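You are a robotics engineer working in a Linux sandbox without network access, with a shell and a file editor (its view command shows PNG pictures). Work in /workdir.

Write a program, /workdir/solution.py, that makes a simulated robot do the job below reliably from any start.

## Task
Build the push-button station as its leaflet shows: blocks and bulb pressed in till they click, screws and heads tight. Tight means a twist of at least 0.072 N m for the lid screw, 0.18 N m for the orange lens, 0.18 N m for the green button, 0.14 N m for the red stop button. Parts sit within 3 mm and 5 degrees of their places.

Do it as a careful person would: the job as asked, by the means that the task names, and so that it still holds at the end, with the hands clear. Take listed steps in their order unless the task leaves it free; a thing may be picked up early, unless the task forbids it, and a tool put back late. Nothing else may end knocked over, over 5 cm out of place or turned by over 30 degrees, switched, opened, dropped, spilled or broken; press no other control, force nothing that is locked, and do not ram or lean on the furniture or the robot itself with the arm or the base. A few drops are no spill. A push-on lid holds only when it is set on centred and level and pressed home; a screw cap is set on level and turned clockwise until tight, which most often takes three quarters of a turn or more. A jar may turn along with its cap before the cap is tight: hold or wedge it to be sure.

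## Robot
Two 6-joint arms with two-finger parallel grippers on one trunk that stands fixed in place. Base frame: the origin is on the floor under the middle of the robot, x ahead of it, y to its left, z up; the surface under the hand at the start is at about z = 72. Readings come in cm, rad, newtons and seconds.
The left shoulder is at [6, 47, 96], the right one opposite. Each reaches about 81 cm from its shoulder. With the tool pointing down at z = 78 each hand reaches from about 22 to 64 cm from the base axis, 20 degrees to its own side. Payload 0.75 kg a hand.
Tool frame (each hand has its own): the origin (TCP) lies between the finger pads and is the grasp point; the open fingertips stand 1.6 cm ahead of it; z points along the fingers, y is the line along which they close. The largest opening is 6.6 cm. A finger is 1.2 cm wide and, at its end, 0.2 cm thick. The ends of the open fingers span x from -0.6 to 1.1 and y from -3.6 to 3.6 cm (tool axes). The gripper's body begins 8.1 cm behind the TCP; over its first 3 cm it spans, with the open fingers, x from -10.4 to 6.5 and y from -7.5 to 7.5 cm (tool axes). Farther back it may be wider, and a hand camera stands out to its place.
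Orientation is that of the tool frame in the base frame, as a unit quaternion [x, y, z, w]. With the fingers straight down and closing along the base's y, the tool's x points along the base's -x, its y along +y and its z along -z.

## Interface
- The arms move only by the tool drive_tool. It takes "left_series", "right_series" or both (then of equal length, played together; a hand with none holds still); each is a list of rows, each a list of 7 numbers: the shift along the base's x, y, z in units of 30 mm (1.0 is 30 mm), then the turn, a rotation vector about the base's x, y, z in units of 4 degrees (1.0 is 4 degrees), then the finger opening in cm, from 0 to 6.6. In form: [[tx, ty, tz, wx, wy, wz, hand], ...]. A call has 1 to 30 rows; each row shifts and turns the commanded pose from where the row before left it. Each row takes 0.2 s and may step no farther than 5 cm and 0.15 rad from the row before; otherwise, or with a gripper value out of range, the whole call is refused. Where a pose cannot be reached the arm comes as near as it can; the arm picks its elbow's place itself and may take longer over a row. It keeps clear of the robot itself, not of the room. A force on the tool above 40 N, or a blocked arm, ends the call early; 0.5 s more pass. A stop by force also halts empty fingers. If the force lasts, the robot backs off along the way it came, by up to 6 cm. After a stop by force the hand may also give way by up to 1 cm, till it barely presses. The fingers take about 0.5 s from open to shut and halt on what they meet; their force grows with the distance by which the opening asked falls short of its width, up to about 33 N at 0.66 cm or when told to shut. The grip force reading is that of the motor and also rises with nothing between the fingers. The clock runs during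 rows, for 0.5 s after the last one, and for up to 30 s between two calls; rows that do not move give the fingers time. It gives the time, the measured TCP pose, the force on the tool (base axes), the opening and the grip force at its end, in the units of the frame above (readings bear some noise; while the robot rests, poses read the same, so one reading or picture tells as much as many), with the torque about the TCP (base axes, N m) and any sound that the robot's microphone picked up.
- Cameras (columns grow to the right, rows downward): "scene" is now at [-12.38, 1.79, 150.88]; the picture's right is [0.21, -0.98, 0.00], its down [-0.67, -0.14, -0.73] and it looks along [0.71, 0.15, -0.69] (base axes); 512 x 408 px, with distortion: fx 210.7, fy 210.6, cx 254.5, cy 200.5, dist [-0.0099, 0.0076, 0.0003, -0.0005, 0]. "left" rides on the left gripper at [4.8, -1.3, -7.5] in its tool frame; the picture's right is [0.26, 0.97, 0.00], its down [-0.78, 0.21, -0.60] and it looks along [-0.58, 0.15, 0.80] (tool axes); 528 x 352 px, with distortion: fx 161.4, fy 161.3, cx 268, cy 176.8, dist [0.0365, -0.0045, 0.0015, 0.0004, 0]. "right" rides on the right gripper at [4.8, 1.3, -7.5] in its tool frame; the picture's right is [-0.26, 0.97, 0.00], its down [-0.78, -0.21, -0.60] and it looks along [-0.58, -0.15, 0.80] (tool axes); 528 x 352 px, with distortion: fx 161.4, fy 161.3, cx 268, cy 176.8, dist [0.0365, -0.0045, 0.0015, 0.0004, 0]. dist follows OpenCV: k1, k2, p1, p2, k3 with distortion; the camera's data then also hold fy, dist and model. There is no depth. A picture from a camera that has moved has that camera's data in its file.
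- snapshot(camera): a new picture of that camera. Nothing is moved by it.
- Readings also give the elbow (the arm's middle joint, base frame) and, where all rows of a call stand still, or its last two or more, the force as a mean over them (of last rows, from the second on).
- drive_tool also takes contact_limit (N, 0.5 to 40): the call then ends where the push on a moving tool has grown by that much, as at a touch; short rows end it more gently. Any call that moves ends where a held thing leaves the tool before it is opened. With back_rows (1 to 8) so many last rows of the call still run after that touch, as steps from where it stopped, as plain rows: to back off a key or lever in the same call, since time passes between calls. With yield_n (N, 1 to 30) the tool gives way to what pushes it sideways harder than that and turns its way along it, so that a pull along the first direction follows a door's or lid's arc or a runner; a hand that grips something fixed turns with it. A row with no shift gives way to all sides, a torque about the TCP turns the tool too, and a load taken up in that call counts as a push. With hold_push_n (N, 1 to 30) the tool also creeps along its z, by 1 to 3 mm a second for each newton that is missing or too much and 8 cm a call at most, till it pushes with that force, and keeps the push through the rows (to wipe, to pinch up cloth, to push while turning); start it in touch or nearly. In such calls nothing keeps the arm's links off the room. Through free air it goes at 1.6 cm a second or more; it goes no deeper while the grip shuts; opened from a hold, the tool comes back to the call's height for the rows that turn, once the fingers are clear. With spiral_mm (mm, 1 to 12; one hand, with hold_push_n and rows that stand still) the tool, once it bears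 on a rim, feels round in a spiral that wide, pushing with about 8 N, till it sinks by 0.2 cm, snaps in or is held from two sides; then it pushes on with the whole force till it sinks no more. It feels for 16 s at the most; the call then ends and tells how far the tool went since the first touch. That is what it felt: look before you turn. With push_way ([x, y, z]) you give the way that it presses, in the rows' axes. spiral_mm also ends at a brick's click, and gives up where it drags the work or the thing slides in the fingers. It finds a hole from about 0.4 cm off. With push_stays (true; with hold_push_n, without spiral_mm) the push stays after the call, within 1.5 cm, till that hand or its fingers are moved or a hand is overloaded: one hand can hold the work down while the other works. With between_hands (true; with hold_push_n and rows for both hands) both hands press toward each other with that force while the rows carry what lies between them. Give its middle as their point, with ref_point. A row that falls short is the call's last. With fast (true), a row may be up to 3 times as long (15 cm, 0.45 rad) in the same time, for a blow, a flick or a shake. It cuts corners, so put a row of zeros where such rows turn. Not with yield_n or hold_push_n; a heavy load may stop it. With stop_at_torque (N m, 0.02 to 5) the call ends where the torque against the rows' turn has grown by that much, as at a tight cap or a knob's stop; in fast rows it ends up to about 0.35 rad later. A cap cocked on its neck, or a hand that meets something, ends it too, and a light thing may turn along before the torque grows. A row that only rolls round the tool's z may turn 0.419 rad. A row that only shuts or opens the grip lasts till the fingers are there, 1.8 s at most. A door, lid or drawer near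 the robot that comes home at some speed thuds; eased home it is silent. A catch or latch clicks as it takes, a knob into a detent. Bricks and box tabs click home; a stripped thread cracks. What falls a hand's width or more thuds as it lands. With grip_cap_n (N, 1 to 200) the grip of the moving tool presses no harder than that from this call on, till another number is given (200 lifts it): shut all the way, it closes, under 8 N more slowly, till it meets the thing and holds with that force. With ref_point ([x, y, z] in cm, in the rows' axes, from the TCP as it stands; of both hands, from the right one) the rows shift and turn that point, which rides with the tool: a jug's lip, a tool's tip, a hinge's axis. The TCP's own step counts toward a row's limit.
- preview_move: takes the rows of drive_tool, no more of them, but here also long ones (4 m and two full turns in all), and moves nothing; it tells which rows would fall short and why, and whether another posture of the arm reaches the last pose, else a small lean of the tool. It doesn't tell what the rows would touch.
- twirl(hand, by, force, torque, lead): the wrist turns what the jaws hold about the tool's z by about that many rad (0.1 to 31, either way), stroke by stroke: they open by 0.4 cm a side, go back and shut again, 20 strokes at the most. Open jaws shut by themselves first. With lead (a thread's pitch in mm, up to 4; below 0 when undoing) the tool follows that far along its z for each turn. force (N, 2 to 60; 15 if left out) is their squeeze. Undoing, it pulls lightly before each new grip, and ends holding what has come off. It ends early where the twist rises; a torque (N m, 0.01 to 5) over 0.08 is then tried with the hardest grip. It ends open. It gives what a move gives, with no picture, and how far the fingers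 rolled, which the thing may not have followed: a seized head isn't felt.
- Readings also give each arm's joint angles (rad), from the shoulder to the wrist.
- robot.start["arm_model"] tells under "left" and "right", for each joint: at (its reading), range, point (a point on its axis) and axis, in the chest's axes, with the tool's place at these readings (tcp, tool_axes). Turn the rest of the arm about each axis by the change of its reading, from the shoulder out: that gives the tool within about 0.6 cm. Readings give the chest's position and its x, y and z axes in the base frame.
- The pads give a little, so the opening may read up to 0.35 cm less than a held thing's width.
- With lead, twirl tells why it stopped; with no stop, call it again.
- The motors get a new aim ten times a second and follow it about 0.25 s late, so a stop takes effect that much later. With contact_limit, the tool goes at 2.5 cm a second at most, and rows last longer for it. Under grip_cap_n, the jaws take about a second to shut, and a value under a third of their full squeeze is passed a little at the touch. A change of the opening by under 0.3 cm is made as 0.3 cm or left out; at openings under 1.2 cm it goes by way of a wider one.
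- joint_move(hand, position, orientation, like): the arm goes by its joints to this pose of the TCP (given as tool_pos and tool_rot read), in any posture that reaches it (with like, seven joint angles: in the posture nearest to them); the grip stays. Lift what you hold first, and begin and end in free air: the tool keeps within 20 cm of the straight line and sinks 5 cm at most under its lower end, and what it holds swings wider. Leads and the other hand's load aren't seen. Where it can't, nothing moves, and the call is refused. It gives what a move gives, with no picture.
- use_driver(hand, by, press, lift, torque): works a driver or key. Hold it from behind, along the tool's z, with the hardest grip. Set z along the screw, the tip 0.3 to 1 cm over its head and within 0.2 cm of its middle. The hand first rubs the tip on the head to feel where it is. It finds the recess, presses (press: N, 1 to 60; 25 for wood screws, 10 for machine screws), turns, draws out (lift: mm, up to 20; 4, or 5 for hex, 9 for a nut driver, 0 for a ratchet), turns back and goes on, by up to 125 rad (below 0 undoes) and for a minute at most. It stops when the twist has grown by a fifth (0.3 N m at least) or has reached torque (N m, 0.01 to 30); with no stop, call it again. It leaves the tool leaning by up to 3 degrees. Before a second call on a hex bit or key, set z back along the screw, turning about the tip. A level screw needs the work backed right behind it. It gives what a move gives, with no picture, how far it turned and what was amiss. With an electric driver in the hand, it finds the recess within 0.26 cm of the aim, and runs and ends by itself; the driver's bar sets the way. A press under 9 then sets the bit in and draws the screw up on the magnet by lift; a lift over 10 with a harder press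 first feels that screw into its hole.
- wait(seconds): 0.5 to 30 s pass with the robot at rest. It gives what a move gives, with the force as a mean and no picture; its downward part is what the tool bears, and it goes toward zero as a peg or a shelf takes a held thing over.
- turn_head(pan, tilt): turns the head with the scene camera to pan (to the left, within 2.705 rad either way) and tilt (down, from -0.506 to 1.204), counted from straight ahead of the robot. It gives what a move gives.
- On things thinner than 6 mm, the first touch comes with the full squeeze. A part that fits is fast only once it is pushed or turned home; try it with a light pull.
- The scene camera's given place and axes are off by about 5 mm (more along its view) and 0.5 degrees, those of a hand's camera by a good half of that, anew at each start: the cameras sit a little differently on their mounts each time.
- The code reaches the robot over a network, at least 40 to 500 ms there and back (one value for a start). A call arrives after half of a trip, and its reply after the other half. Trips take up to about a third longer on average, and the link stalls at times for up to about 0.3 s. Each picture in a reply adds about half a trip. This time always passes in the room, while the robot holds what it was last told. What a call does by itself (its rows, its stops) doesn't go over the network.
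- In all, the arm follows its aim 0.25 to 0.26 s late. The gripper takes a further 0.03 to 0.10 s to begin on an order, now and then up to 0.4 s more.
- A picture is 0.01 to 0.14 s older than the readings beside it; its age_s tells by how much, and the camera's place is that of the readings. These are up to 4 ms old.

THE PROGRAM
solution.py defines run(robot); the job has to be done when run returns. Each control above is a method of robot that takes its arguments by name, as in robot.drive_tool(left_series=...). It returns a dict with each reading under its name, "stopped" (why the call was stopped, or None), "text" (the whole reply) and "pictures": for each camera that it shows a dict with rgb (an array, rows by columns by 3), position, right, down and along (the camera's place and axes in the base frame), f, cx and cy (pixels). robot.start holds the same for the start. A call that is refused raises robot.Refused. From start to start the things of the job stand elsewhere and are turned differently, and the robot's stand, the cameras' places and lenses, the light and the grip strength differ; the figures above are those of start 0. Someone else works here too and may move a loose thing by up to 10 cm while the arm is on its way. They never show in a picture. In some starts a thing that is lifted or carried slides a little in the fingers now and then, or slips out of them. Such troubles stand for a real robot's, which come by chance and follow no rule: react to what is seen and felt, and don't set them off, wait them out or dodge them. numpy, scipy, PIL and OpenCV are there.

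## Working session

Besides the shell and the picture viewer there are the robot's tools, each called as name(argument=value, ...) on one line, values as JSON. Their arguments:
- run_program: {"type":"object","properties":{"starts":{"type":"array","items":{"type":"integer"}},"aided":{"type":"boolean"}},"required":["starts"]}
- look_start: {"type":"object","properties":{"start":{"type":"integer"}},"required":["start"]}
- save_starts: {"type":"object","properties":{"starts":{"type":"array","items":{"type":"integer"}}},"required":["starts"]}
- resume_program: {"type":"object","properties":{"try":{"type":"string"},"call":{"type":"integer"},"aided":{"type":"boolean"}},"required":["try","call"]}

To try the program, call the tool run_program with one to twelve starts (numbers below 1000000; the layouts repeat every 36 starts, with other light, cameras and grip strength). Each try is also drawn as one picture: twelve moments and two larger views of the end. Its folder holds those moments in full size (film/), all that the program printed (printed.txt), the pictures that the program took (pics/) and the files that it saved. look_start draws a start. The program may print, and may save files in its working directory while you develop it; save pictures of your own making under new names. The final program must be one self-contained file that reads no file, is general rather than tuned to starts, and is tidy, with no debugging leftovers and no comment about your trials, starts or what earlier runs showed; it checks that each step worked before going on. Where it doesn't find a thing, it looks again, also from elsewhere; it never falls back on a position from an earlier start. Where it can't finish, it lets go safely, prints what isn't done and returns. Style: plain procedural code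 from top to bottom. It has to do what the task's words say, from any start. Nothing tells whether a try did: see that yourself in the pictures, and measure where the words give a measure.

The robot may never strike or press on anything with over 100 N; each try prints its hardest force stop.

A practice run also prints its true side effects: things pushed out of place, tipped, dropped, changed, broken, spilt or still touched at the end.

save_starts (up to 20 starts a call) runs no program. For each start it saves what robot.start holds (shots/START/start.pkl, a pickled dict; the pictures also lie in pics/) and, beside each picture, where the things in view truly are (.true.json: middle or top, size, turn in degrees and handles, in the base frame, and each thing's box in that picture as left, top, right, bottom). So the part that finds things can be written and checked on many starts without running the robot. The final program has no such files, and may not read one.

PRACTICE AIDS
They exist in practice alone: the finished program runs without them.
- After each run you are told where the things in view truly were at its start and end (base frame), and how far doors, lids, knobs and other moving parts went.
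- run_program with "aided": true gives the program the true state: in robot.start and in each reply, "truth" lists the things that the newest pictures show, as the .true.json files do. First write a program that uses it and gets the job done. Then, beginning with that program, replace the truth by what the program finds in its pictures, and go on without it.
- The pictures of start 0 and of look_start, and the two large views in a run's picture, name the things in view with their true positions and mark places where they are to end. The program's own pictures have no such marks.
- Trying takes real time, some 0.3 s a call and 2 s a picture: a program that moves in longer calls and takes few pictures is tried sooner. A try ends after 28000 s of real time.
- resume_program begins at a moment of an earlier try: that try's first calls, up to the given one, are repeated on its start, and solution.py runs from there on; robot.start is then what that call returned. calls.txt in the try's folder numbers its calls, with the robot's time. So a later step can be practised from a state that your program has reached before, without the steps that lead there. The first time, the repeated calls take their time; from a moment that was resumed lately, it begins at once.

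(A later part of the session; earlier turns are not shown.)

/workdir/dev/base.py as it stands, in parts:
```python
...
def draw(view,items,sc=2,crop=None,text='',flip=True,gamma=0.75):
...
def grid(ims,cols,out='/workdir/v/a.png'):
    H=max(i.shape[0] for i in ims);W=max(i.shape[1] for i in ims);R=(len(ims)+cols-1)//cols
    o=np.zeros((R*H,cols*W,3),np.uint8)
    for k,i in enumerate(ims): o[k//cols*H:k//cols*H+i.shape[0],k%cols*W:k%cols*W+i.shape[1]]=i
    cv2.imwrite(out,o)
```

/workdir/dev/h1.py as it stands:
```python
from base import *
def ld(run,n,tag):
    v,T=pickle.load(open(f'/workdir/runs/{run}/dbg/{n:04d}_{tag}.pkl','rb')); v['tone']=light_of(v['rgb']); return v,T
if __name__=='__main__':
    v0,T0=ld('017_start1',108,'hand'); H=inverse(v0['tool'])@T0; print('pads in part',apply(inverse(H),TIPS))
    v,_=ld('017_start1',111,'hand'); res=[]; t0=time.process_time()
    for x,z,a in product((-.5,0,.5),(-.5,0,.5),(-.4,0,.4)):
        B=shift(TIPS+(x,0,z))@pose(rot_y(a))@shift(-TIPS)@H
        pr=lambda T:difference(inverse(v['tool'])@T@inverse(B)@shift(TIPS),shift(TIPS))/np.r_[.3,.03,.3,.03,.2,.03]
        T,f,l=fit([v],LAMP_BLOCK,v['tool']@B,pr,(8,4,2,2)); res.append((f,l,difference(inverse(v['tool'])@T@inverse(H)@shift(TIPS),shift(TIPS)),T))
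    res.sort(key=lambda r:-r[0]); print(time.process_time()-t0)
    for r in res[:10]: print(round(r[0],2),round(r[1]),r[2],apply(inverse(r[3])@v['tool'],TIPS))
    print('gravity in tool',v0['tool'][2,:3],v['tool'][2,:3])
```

```bash
cd /workdir/runs; for r in 04[01]_start* 046_start{37,46,56}; do echo -n "$r "; grep -E "casegrip|slid " $r/trace.txt | sed -E 's/\[ +/[/g; s/ +/ /g' | awk '/casegrip/{printf "%s ", substr($4,1,1)} /slid /{n=split($0,a,"["); split(a[4],b," "); printf "(%.1f %.1f) ", b[1], b[2]}'; echo; done
```

```text
040_start19 r (0.0 0.0) r (-0.0 -0.2) l (-0.1 0.1) r (0.0 -0.0) 
040_start2 
040_start24 r (-0.0 -0.0) l (-0.0 0.1) l (0.0 -0.1) r (0.0 -0.1) 
040_start26 
040_start28 l (0.0 0.0) r (0.0 -0.6) r (-0.0 -0.0) r (0.0 0.0) 
040_start5 r (0.0 0.0) l (0.0 -0.2) l (-0.0 0.1) r (0.1 -0.2) 
041_start0 l (-0.1 -0.0) r (0.0 -0.5) (0.0 0.0) r (0.0 0.0) l (-0.1 0.1) 
041_start12 r (0.1 0.0) r (0.0 -0.0) r (-0.1 -0.0) r (0.0 -0.2) 
041_start16 l (-0.2 0.0) l (0.0 -0.1) l (-0.0 -0.0) l (-0.0 0.1) 
041_start18 r (0.0 -0.1) l (-0.1 0.1) l (-0.0 0.0) r (0.1 -0.3) 
041_start2 l (-0.2 -0.0) l (0.0 -0.7) (0.0 0.0) l (-0.0 0.0) l (0.0 0.0) 
041_start23 r (0.0 0.0) l (-0.1 -0.0) l (-0.0 0.1) r (0.1 -0.1) 
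041_start25 l (-0.1 0.1) r (0.0 -0.7) r (-0.0 0.0) l (-0.1 0.1) 
041_start27 r (-0.0 -0.0) l (-0.0 0.0) l (0.0 0.1) r (0.1 0.1) 
041_start30 l (-0.0 0.1) l (-0.0 -0.0) l (-0.0 0.0) l (0.0 -0.2) 
041_start33 r (0.0 -0.1) l (-0.1 0.2) l (-0.0 -0.0) r (0.1 -0.1) 
041_start35 
041_start4 l (-0.0 0.1) r (0.0 -0.7) l (-0.1 0.1) r (0.1 -0.3) 
046_start37 r (0.0 -0.0) l (-0.1 -0.0) (0.0 0.0) 
046_start46 r (0.1 -0.1) l (-0.1 0.1) l (0.0 -0.0) r (0.1 -0.1) 
046_start56 l (-0.0 0.1) l (0.0 -0.1) l (-0.0 0.0) l (0.0 -0.0) 
```

```bash
cd /workdir/runs; for r in 04[01]_start* 046_start{37,46,56}; do echo -n "$r "; grep -E "casegrip|slid |slide \[" $r/trace.txt | sed -E 's/\[ +/[/g; s/ +/ /g' | awk '/casegrip/{printf "| %s ", substr($4,1,1); k=0} /slide \[/{k++; if(k==2){split($0,a,"["); split(a[3],b," "); split(a[4],f," "); printf "lag(%.1f %.1f) F(%.0f %.0f) ", b[1], b[2], f[1], f[2]}} /slid /{n=split($0,a,"["); split(a[3],b," "); printf "(%.1f %.1f %.0f) ", b[1], b[2], b[6]*57.3}'; echo; done; cd ../dev; python - <<'EOF'
from h1 import *
ims=[]
for n in (583,604,606,629):
    v,T=ld('046_start68',n,'station'); ims.append(draw(v,[],sc=1,text=str(n)))
grid(ims,2)
EOF
```

```text
040_start19 | r lag(-1.1 0.5) F(7 3) (0.2 -0.2 -2) | r lag(0.3 -0.8) F(1 6) (-0.4 0.4 0) | l lag(0.6 2.1) F(1 -9) (-0.0 -0.6 -3) | r lag(1.1 -0.9) F(-11 -5) (-0.1 0.2 -0) 
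040_start2 
040_start24 | r lag(-1.2 0.2) F(6 1) (0.1 -0.0 -2) | l lag(-0.8 -0.7) F(-4 9) (0.7 0.4 1) | l lag(-0.1 1.6) F(3 -10) (0.1 -0.7 -2) | r lag(1.1 -0.6) F(-8 -4) (-0.4 0.3 0) 
040_start26 
040_start28 | l lag(-1.6 -0.8) F(7 -1) (0.7 0.4 3) | r lag(0.2 -0.7) F(2 5) (-0.4 0.3 0) | r lag(-0.6 1.0) F(-4 -11) (-0.0 0.4 -1) | r lag(1.1 -0.9) F(-7 -2) (0.9 -0.6 -2) 
040_start5 | r lag(-1.4 0.4) F(7 2) (0.6 -0.3 -2) | l lag(-1.4 -1.0) F(-2 7) (0.8 0.3 1) | l lag(0.6 1.5) F(3 -10) (-0.5 -0.3 -1) | r lag(0.9 -0.7) F(-9 -5) (-0.2 0.5 -1) 
041_start0 | l lag(-2.0 -1.2) F(7 0) (-0.1 -0.1 2) | r lag(0.1 -1.3) F(1 5) (-0.3 0.7 2) (0.0 0.0 0) | r lag(-0.7 0.9) F(-5 -12) (0.5 -0.4 -1) | l lag(1.4 1.5) F(-9 3) (0.1 -0.1 -1) 
041_start12 | r lag(-1.1 0.7) F(6 2) (0.1 -0.1 -0) | r lag(0.1 -0.8) F(3 5) (-0.4 0.3 0) | r lag(-0.7 0.8) F(-5 -8) (0.1 -0.1 -1) | r lag(0.9 -1.1) F(-10 -4) (0.3 -0.3 -1) 
041_start16 | l lag(-1.9 -0.9) F(7 -1) (-0.0 -0.1 2) | l lag(-0.8 -0.7) F(-3 8) (0.6 0.3 1) | l lag(-0.2 1.5) F(2 -9) (0.0 -0.5 -3) | l lag(0.5 1.4) F(-6 2) (-0.5 -0.5 -4) 
041_start18 | r lag(-1.5 0.3) F(7 3) (0.6 -0.2 -2) | l lag(-1.1 -0.5) F(-4 12) (0.3 -0.1 2) | l lag(0.2 1.4) F(-0 -4) (-0.2 -0.7 -2) | r lag(1.1 -0.7) F(-7 -4) (-0.4 0.3 -0) 
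041_start2 | l lag(-1.6 -0.9) F(5 -1) (0.2 0.2 4) | l lag(-0.7 -0.8) F(-1 6) (0.4 0.6 1) (0.0 0.0 0) | l lag(0.1 1.4) F(1 -9) (-0.1 -0.5 -2) | l lag(1.0 1.8) F(-9 3) (0.2 -0.3 -2) 
041_start23 | r lag(-1.5 0.4) F(6 0) (0.4 -0.2 -2) | l lag(-1.1 -0.7) F(-2 8) (0.6 0.2 1) | l lag(-0.1 2.1) F(2 -9) (0.2 -1.0 -2) | r lag(1.0 -0.8) F(-6 -3) (-0.1 -0.0 -0) 
041_start25 | l lag(-1.7 -1.0) F(7 -1) (0.5 0.2 2) | r lag(0.4 -0.8) F(1 6) (-0.6 0.7 1) | r lag(-0.6 0.9) F(-5 -10) (0.5 -0.4 -1) | l lag(1.3 1.3) F(-7 2) (0.2 0.1 -1) 
041_start27 | r lag(-1.1 0.3) F(6 0) (0.7 -0.1 -5) | l lag(-0.8 -0.7) F(-2 8) (0.5 0.2 1) | l lag(-0.1 1.6) F(3 -10) (0.2 -0.6 -3) | r lag(0.9 -0.7) F(-8 -3) (-0.1 0.3 0) 
041_start30 | l lag(-2.0 -0.5) F(7 -3) (0.7 0.2 2) | l lag(-0.7 -0.4) F(-2 8) (0.5 0.2 0) | l lag(0.1 1.5) F(2 -9) (-0.3 -0.6 -3) | l lag(0.8 1.6) F(-6 2) (-0.4 -0.3 -3) 
041_start33 | r lag(-1.7 0.3) F(6 2) (0.9 -0.1 -5) | l lag(-0.8 -0.5) F(-4 10) (0.0 -0.0 1) | l lag(0.5 1.6) F(3 -8) (-0.4 -0.6 -1) | r lag(1.0 -0.8) F(-9 -6) (0.2 0.2 -1) 
041_start35 
041_start4 | l lag(-1.4 -0.7) F(7 -2) (0.4 0.3 2) | r lag(0.4 -1.3) F(2 7) (-0.5 0.4 0) | l lag(0.3 1.5) F(2 -8) (-0.3 -0.6 -2) | r lag(1.3 -0.9) F(-9 -3) (0.3 -0.0 -1) 
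046_start37 | r lag(-1.5 0.1) F(5 1) (0.6 -0.1 -3) | l lag(-0.9 -0.9) F(-2 9) (-0.2 -0.2 1) (0.0 0.0 0) 
046_start46 | r lag(-1.8 0.1) F(6 2) (0.6 0.0 -1) | l lag(-1.0 -0.8) F(-2 10) (0.7 0.3 0) | l lag(-0.4 1.9) F(3 -9) (0.3 -0.8 -2) | r lag(1.1 -0.8) F(-11 -5) (0.5 -0.4 -1) 
046_start56 | l lag(-1.8 -0.3) F(4 -1) (0.2 0.1 1) | l lag(-0.9 -0.5) F(-1 8) (0.5 0.4 -0) | l lag(0.2 1.5) F(2 -8) (-0.3 -0.6 -2) | l lag(0.9 1.7) F(-6 0) (0.1 0.2 -1) 
```

View /workdir/v/a.png

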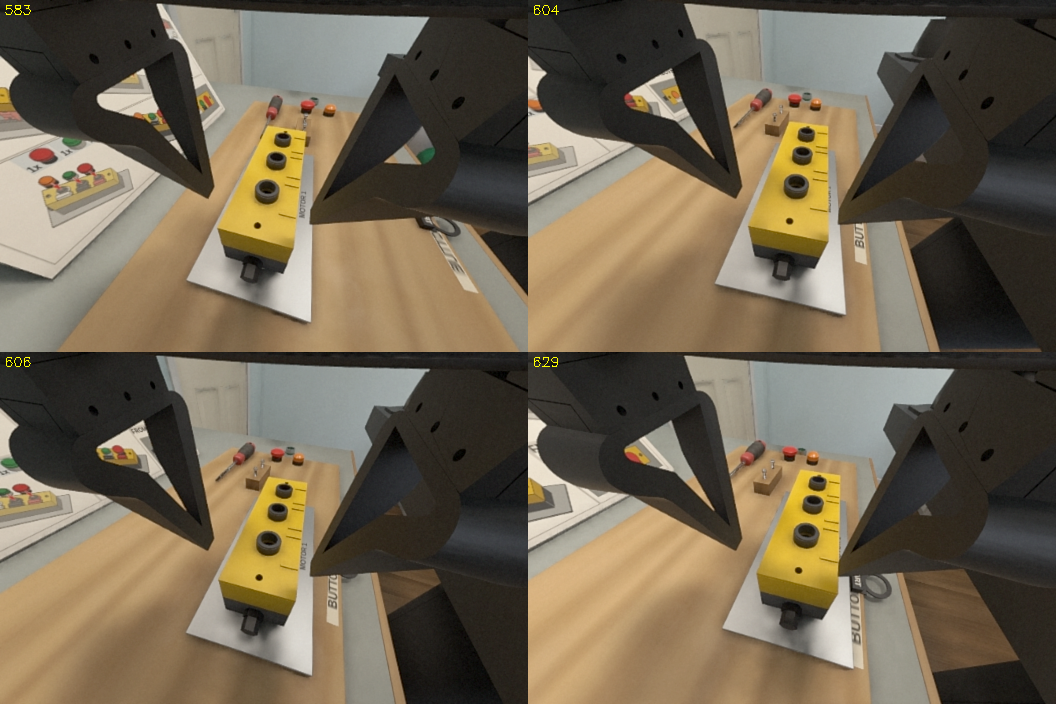

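```bash
cd /workdir && ls && wc -l src/* && cat dev/t.sh && ls runs 2>/dev/null | tail -20
```

```text
dev
pics
runs
shots
solution.py
src
src_old
start0
v
     9 src/00_head.py
   115 src/10_geometry.py
    86 src/20_shapes.py
    89 src/25_kit.py
    71 src/27_parts.py
   166 src/30_vision.py
   217 src/40_arm.py
    80 src/45_room.py
   220 src/50_survey.py
   301 src/60_finding.py
   133 src/70_planning.py
   163 src/80_handling.py
   192 src/85_fitting.py
    81 src/86_tightening.py
    86 src/87_station.py
   125 src/88_driver.py
    73 src/90_run.py
  2207 total
#!/bin/bash
# t.sh run [pattern] [width]
grep -E "${2:-.}" /workdir/runs/$1/trace.txt | grep -vE "None \[.stops so far[^,]*, the hardest at [0-9]+ N.\]$" | sed -E "s/; the commanded pose is now the measured one//g; s/stopped in row [0-9]+ \((left|right) hand\)://g; s/ +/ /g; s/\[ /[/g; s/ \]/]/g; s/([ [-])0\./\1./g; s/, ' it sank.*//; s/NOTE drive_tool (None )?//" | cut -c1-${3:-170}
043_start43
043_start44
043_start45
043_start46
043_start47
043_start49
043_start50
043_start51
043_start53
044_start0
045_start0
046_start37
046_start39
046_start44
046_start45
046_start46
046_start47
046_start53
046_start56
046_start68
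```

```bash
cd /workdir && cat src/87_station* src/90_run*
```

```text
# ---------------------------------------------------------------- moving the station

def lane(start, end, margin):
    """The room that the case sweeps as it slides between two poses."""
    corners = filler((-5.5 - margin, 5.5 + margin), (-11.5 - margin, 11.5 + margin), (-1, 3))["solids"][0][0]
    return hull(np.vstack([apply(start, corners), apply(end, corners)]))


def within(shape, points):
    return any(((points @ planes[:, :3].T + planes[:, 3]).max(1) < 0).any() for _, planes in shape["solids"])


def in_the_way(cell):
    swept = moved(join(*cell["lanes"]), cell["poses"]["board"])
    return [name for name, T in cell["poses"].items() if name in KIT and name not in cell["fitted"]
            and screw_hole(cell, name, T[:3, 3]) is None and within(swept, apply(T, PARTS[name]["corners"]))]


def plan_route(cell):
    """The case's poses on the board on its way round the screws' holder, to where the right hand can stand upright over it."""
    board = cell["poses"]["board"]
    stops = [shift((-8.3, y, 0)) for y in range(-1, -25, -1)]
    near = [T for T in stops if np.linalg.norm((apply(board @ T, SCREW_SPAN * Y) - shoulder("right"))[:2]) < 53]
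    return {"home": inverse(board) @ cell["poses"]["case"], "corner": stops[0], "berth": (near or stops[-1:])[0]}


def clear_route(cell):
    """Puts aside the parts that lie on the case's way."""
    search(cell, survey(cell))
    route = cell["route"] = plan_route(cell)
    cell["lanes"] = [lane(route["corner"], route[end], 2) for end in ("home", "berth")]
    debug("berth", cell, route["berth"][:3, 3], in_the_way(cell))
    for name in in_the_way(cell):
        locate(cell, name)
        if name in in_the_way(cell):
            put_aside(cell, name)
    cell["lanes"] = []


def slide_case(cell, stop):
    """Takes the case by one end and slides it to a stop of its route."""
    start, goal, grips = cell["poses"]["case"], cell["poses"]["board"] @ cell["route"][stop], grips_of(STATION)
    way = difference(goal, start)
    if hypot(*way[:2]) < 1.5 and abs(way[5]) < radians(6):
        return
    path = np.array([nudge(start, share * way) for share in np.linspace(0, 1, 5)])
    room = relief(cell, ["case", *cell["fitted"]])
    outward = np.where(grips[0][:, 1, 3] * grips[0][:, 1, 2] < -1, grips[2], np.inf)
    costs = np.array([holding_costs(arm, room, path, grips).mean(0) + outward for arm in cell["arms"].values()])
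    if not np.isfinite(costs.min()):
        raise Setback("the case is out of reach")
    hand, best = np.unravel_index(costs.argmin(), costs.shape)
    arm, hold = list(cell["arms"].values())[hand], grips[0][best]
    make_way(cell, arm)
    travel(cell, arm, start @ hold @ shift(-7 * Z), 6.6)
    start = sight_station(cell, photograph(cell, arm))
    T = start @ hold
    align(cell, arm, T @ shift(-5 * Z), TIPS, 0.1, -T[:3, 2])
    lower(cell, arm, TIPS, apply(T, TIPS), -T[:3, 2], 0.8)
    grip(cell, arm)
    debug("casegrip", cell, arm["hand"], costs.min(), arm["gap"], T[:3, 2], difference(tool_pose(arm), T))
    if abs(arm["gap"] - 5.8) > 0.35 or tool_pose(arm)[2, 3] > T[2, 3] + 0.7:
        raise Setback("the case was not gripped")
    command = tool_pose(arm)
    hold = inverse(start) @ command
    for gain in (1, 0.7, 0.6, 0.5, 0.5):
        step = difference(goal @ hold, tool_pose(arm)) * (1, 1, 0, 0, 0, 1)
        debug("slide", cell, step, arm["force"], tool_pose(arm)[2, 3] - (goal @ hold)[2, 3])
        if np.linalg.norm(step[:2]) < 0.7:
            break
        shares = np.linspace(0, gain, int(np.linalg.norm(step[:2]) / 0.5) + 3)[1:]
        follow(cell, arm, [readings_for(arm, nudge(command, share * step)) for share in shares], push=4 * Z)
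        command = nudge(command, gain * step)
    relax(cell, arm)
    T = tool_pose(arm)
    move_station(cell, T @ inverse(hold))
    set_fingers(cell, arm, 6.6, 3)
    shift_command(cell, arm, [-k * T[:3, 2] for k in range(1, 8)])
    view, board = photograph(cell, arm), cell["poses"]["board"]
    starts, others = [shift(k * unit(way[:3])) @ board for k in (0, 0.5, 1)], solids_about(cell, ["board"])
    fits = [fit([view], BOARD, T, lying_near(T, 0.5, 1), (6, 3, 2), others) for T in starts]
    cell["poses"]["board"] = levelled(best_fit(fits)[0], BOARD_TOP)
    off = difference(sight_station(cell, view), goal)
    debug("slid", cell, off, difference(cell["poses"]["board"], board))
    if hypot(*off[:2]) > 1.8 or abs(off[5]) > radians(8):
        raise Setback("the case did not slide to its place")
# ---------------------------------------------------------------- the job

def list_steps():
    """The steps of the job in the leaflet's order, each as its wording, its action and the action's arguments."""
    steps = [(f"fit the {name}", install, name) for name in SNAPS + ["lid"]]
    steps += [("clear the case's way", clear_route), ("pull the case near", slide_case, "corner"),
              ("slide the case to the right", slide_case, "berth")]
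    steps += [(f"set the {screw} in", install, screw) for screw in SCREWS]
    steps += [(f"turn the {screw} in", run_down, screw) for screw in SCREWS]
    steps += [("tighten the screws", drive_screws), ("put the screwdriver back", put_driver_back)]
    steps += [(f"fit the {plate}", install, plate) for plate in PLATES]
    steps += [(f"screw the {head} on tight", mount_head, head, plate) for head, plate in zip(HEADS, PLATES)]
    return steps + [("slide the case to the middle", slide_case, "corner"), ("push the case back", slide_case, "home")]


def free_hands(cell):
    """Lays aside what the hands hold and lifts them clear."""
    for arm in cell["arms"].values():
        if arm["holds"] and arm["gap"] > 0.2:
            lift(cell, arm, 4)
            look_at_hand(cell, arm)
            if arm["holds"] == "screwdriver" and "driver's rest" in cell:
                lay_driver_down(cell, arm)
            else:
                lay_aside(cell, arm)
        elif tool_pose(arm)[2, 3] < BOARD_TOP + 15:
            set_fingers(cell, arm, max(arm["opening"], arm["gap"] + 1), 3)
            lift(cell, arm, 6)
        arm["holds"] = None


def attempt(cell, action, *arguments, tries=6):
    """Does something, beginning it anew after a setback. Returns whether it worked."""
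    for count in range(tries):
        for arm in cell["arms"].values():
            arm["shunned"] = [*arm["shunned"], tool_pose(arm)] if count else []
        try:
            if count:
                free_hands(cell)
            if count > 1 or cell["lost"]:
                search(cell, survey(cell))
                cell["lost"] = False
            action(cell, *arguments)
            return True
        except (Setback, cell["robot"].Refused) as trouble:
            print(f"Setback: {trouble}")
            debug("SETBACK", cell, trouble)
    return False


def stand_clear(cell):
    free_hands(cell)
    for arm in cell["arms"].values():
        park(cell, arm)


def new_cell(robot):
    cell = {"robot": robot, "arms": {hand: new_arm(hand) for hand in SIDE}, "poses": {}, "fitted": {}, "done": [],
            "leads": {}, "clicks": 0, "clicked": [], "lanes": [], "lost": True}
    take_readings(cell, robot.start)
    return cell


def run(robot):
    cell, steps = new_cell(robot), list_steps()
    while steps and attempt(cell, *steps[0][1:]):
        steps.pop(0)
    if len(steps) > 2 and "route" in cell and attempt(cell, free_hands):
        if all(attempt(cell, *step[1:]) for step in steps[-2:]):
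            del steps[-2:]
    attempt(cell, stand_clear)
    for step in steps:
        print(f"Not done: {step[0]}")
```

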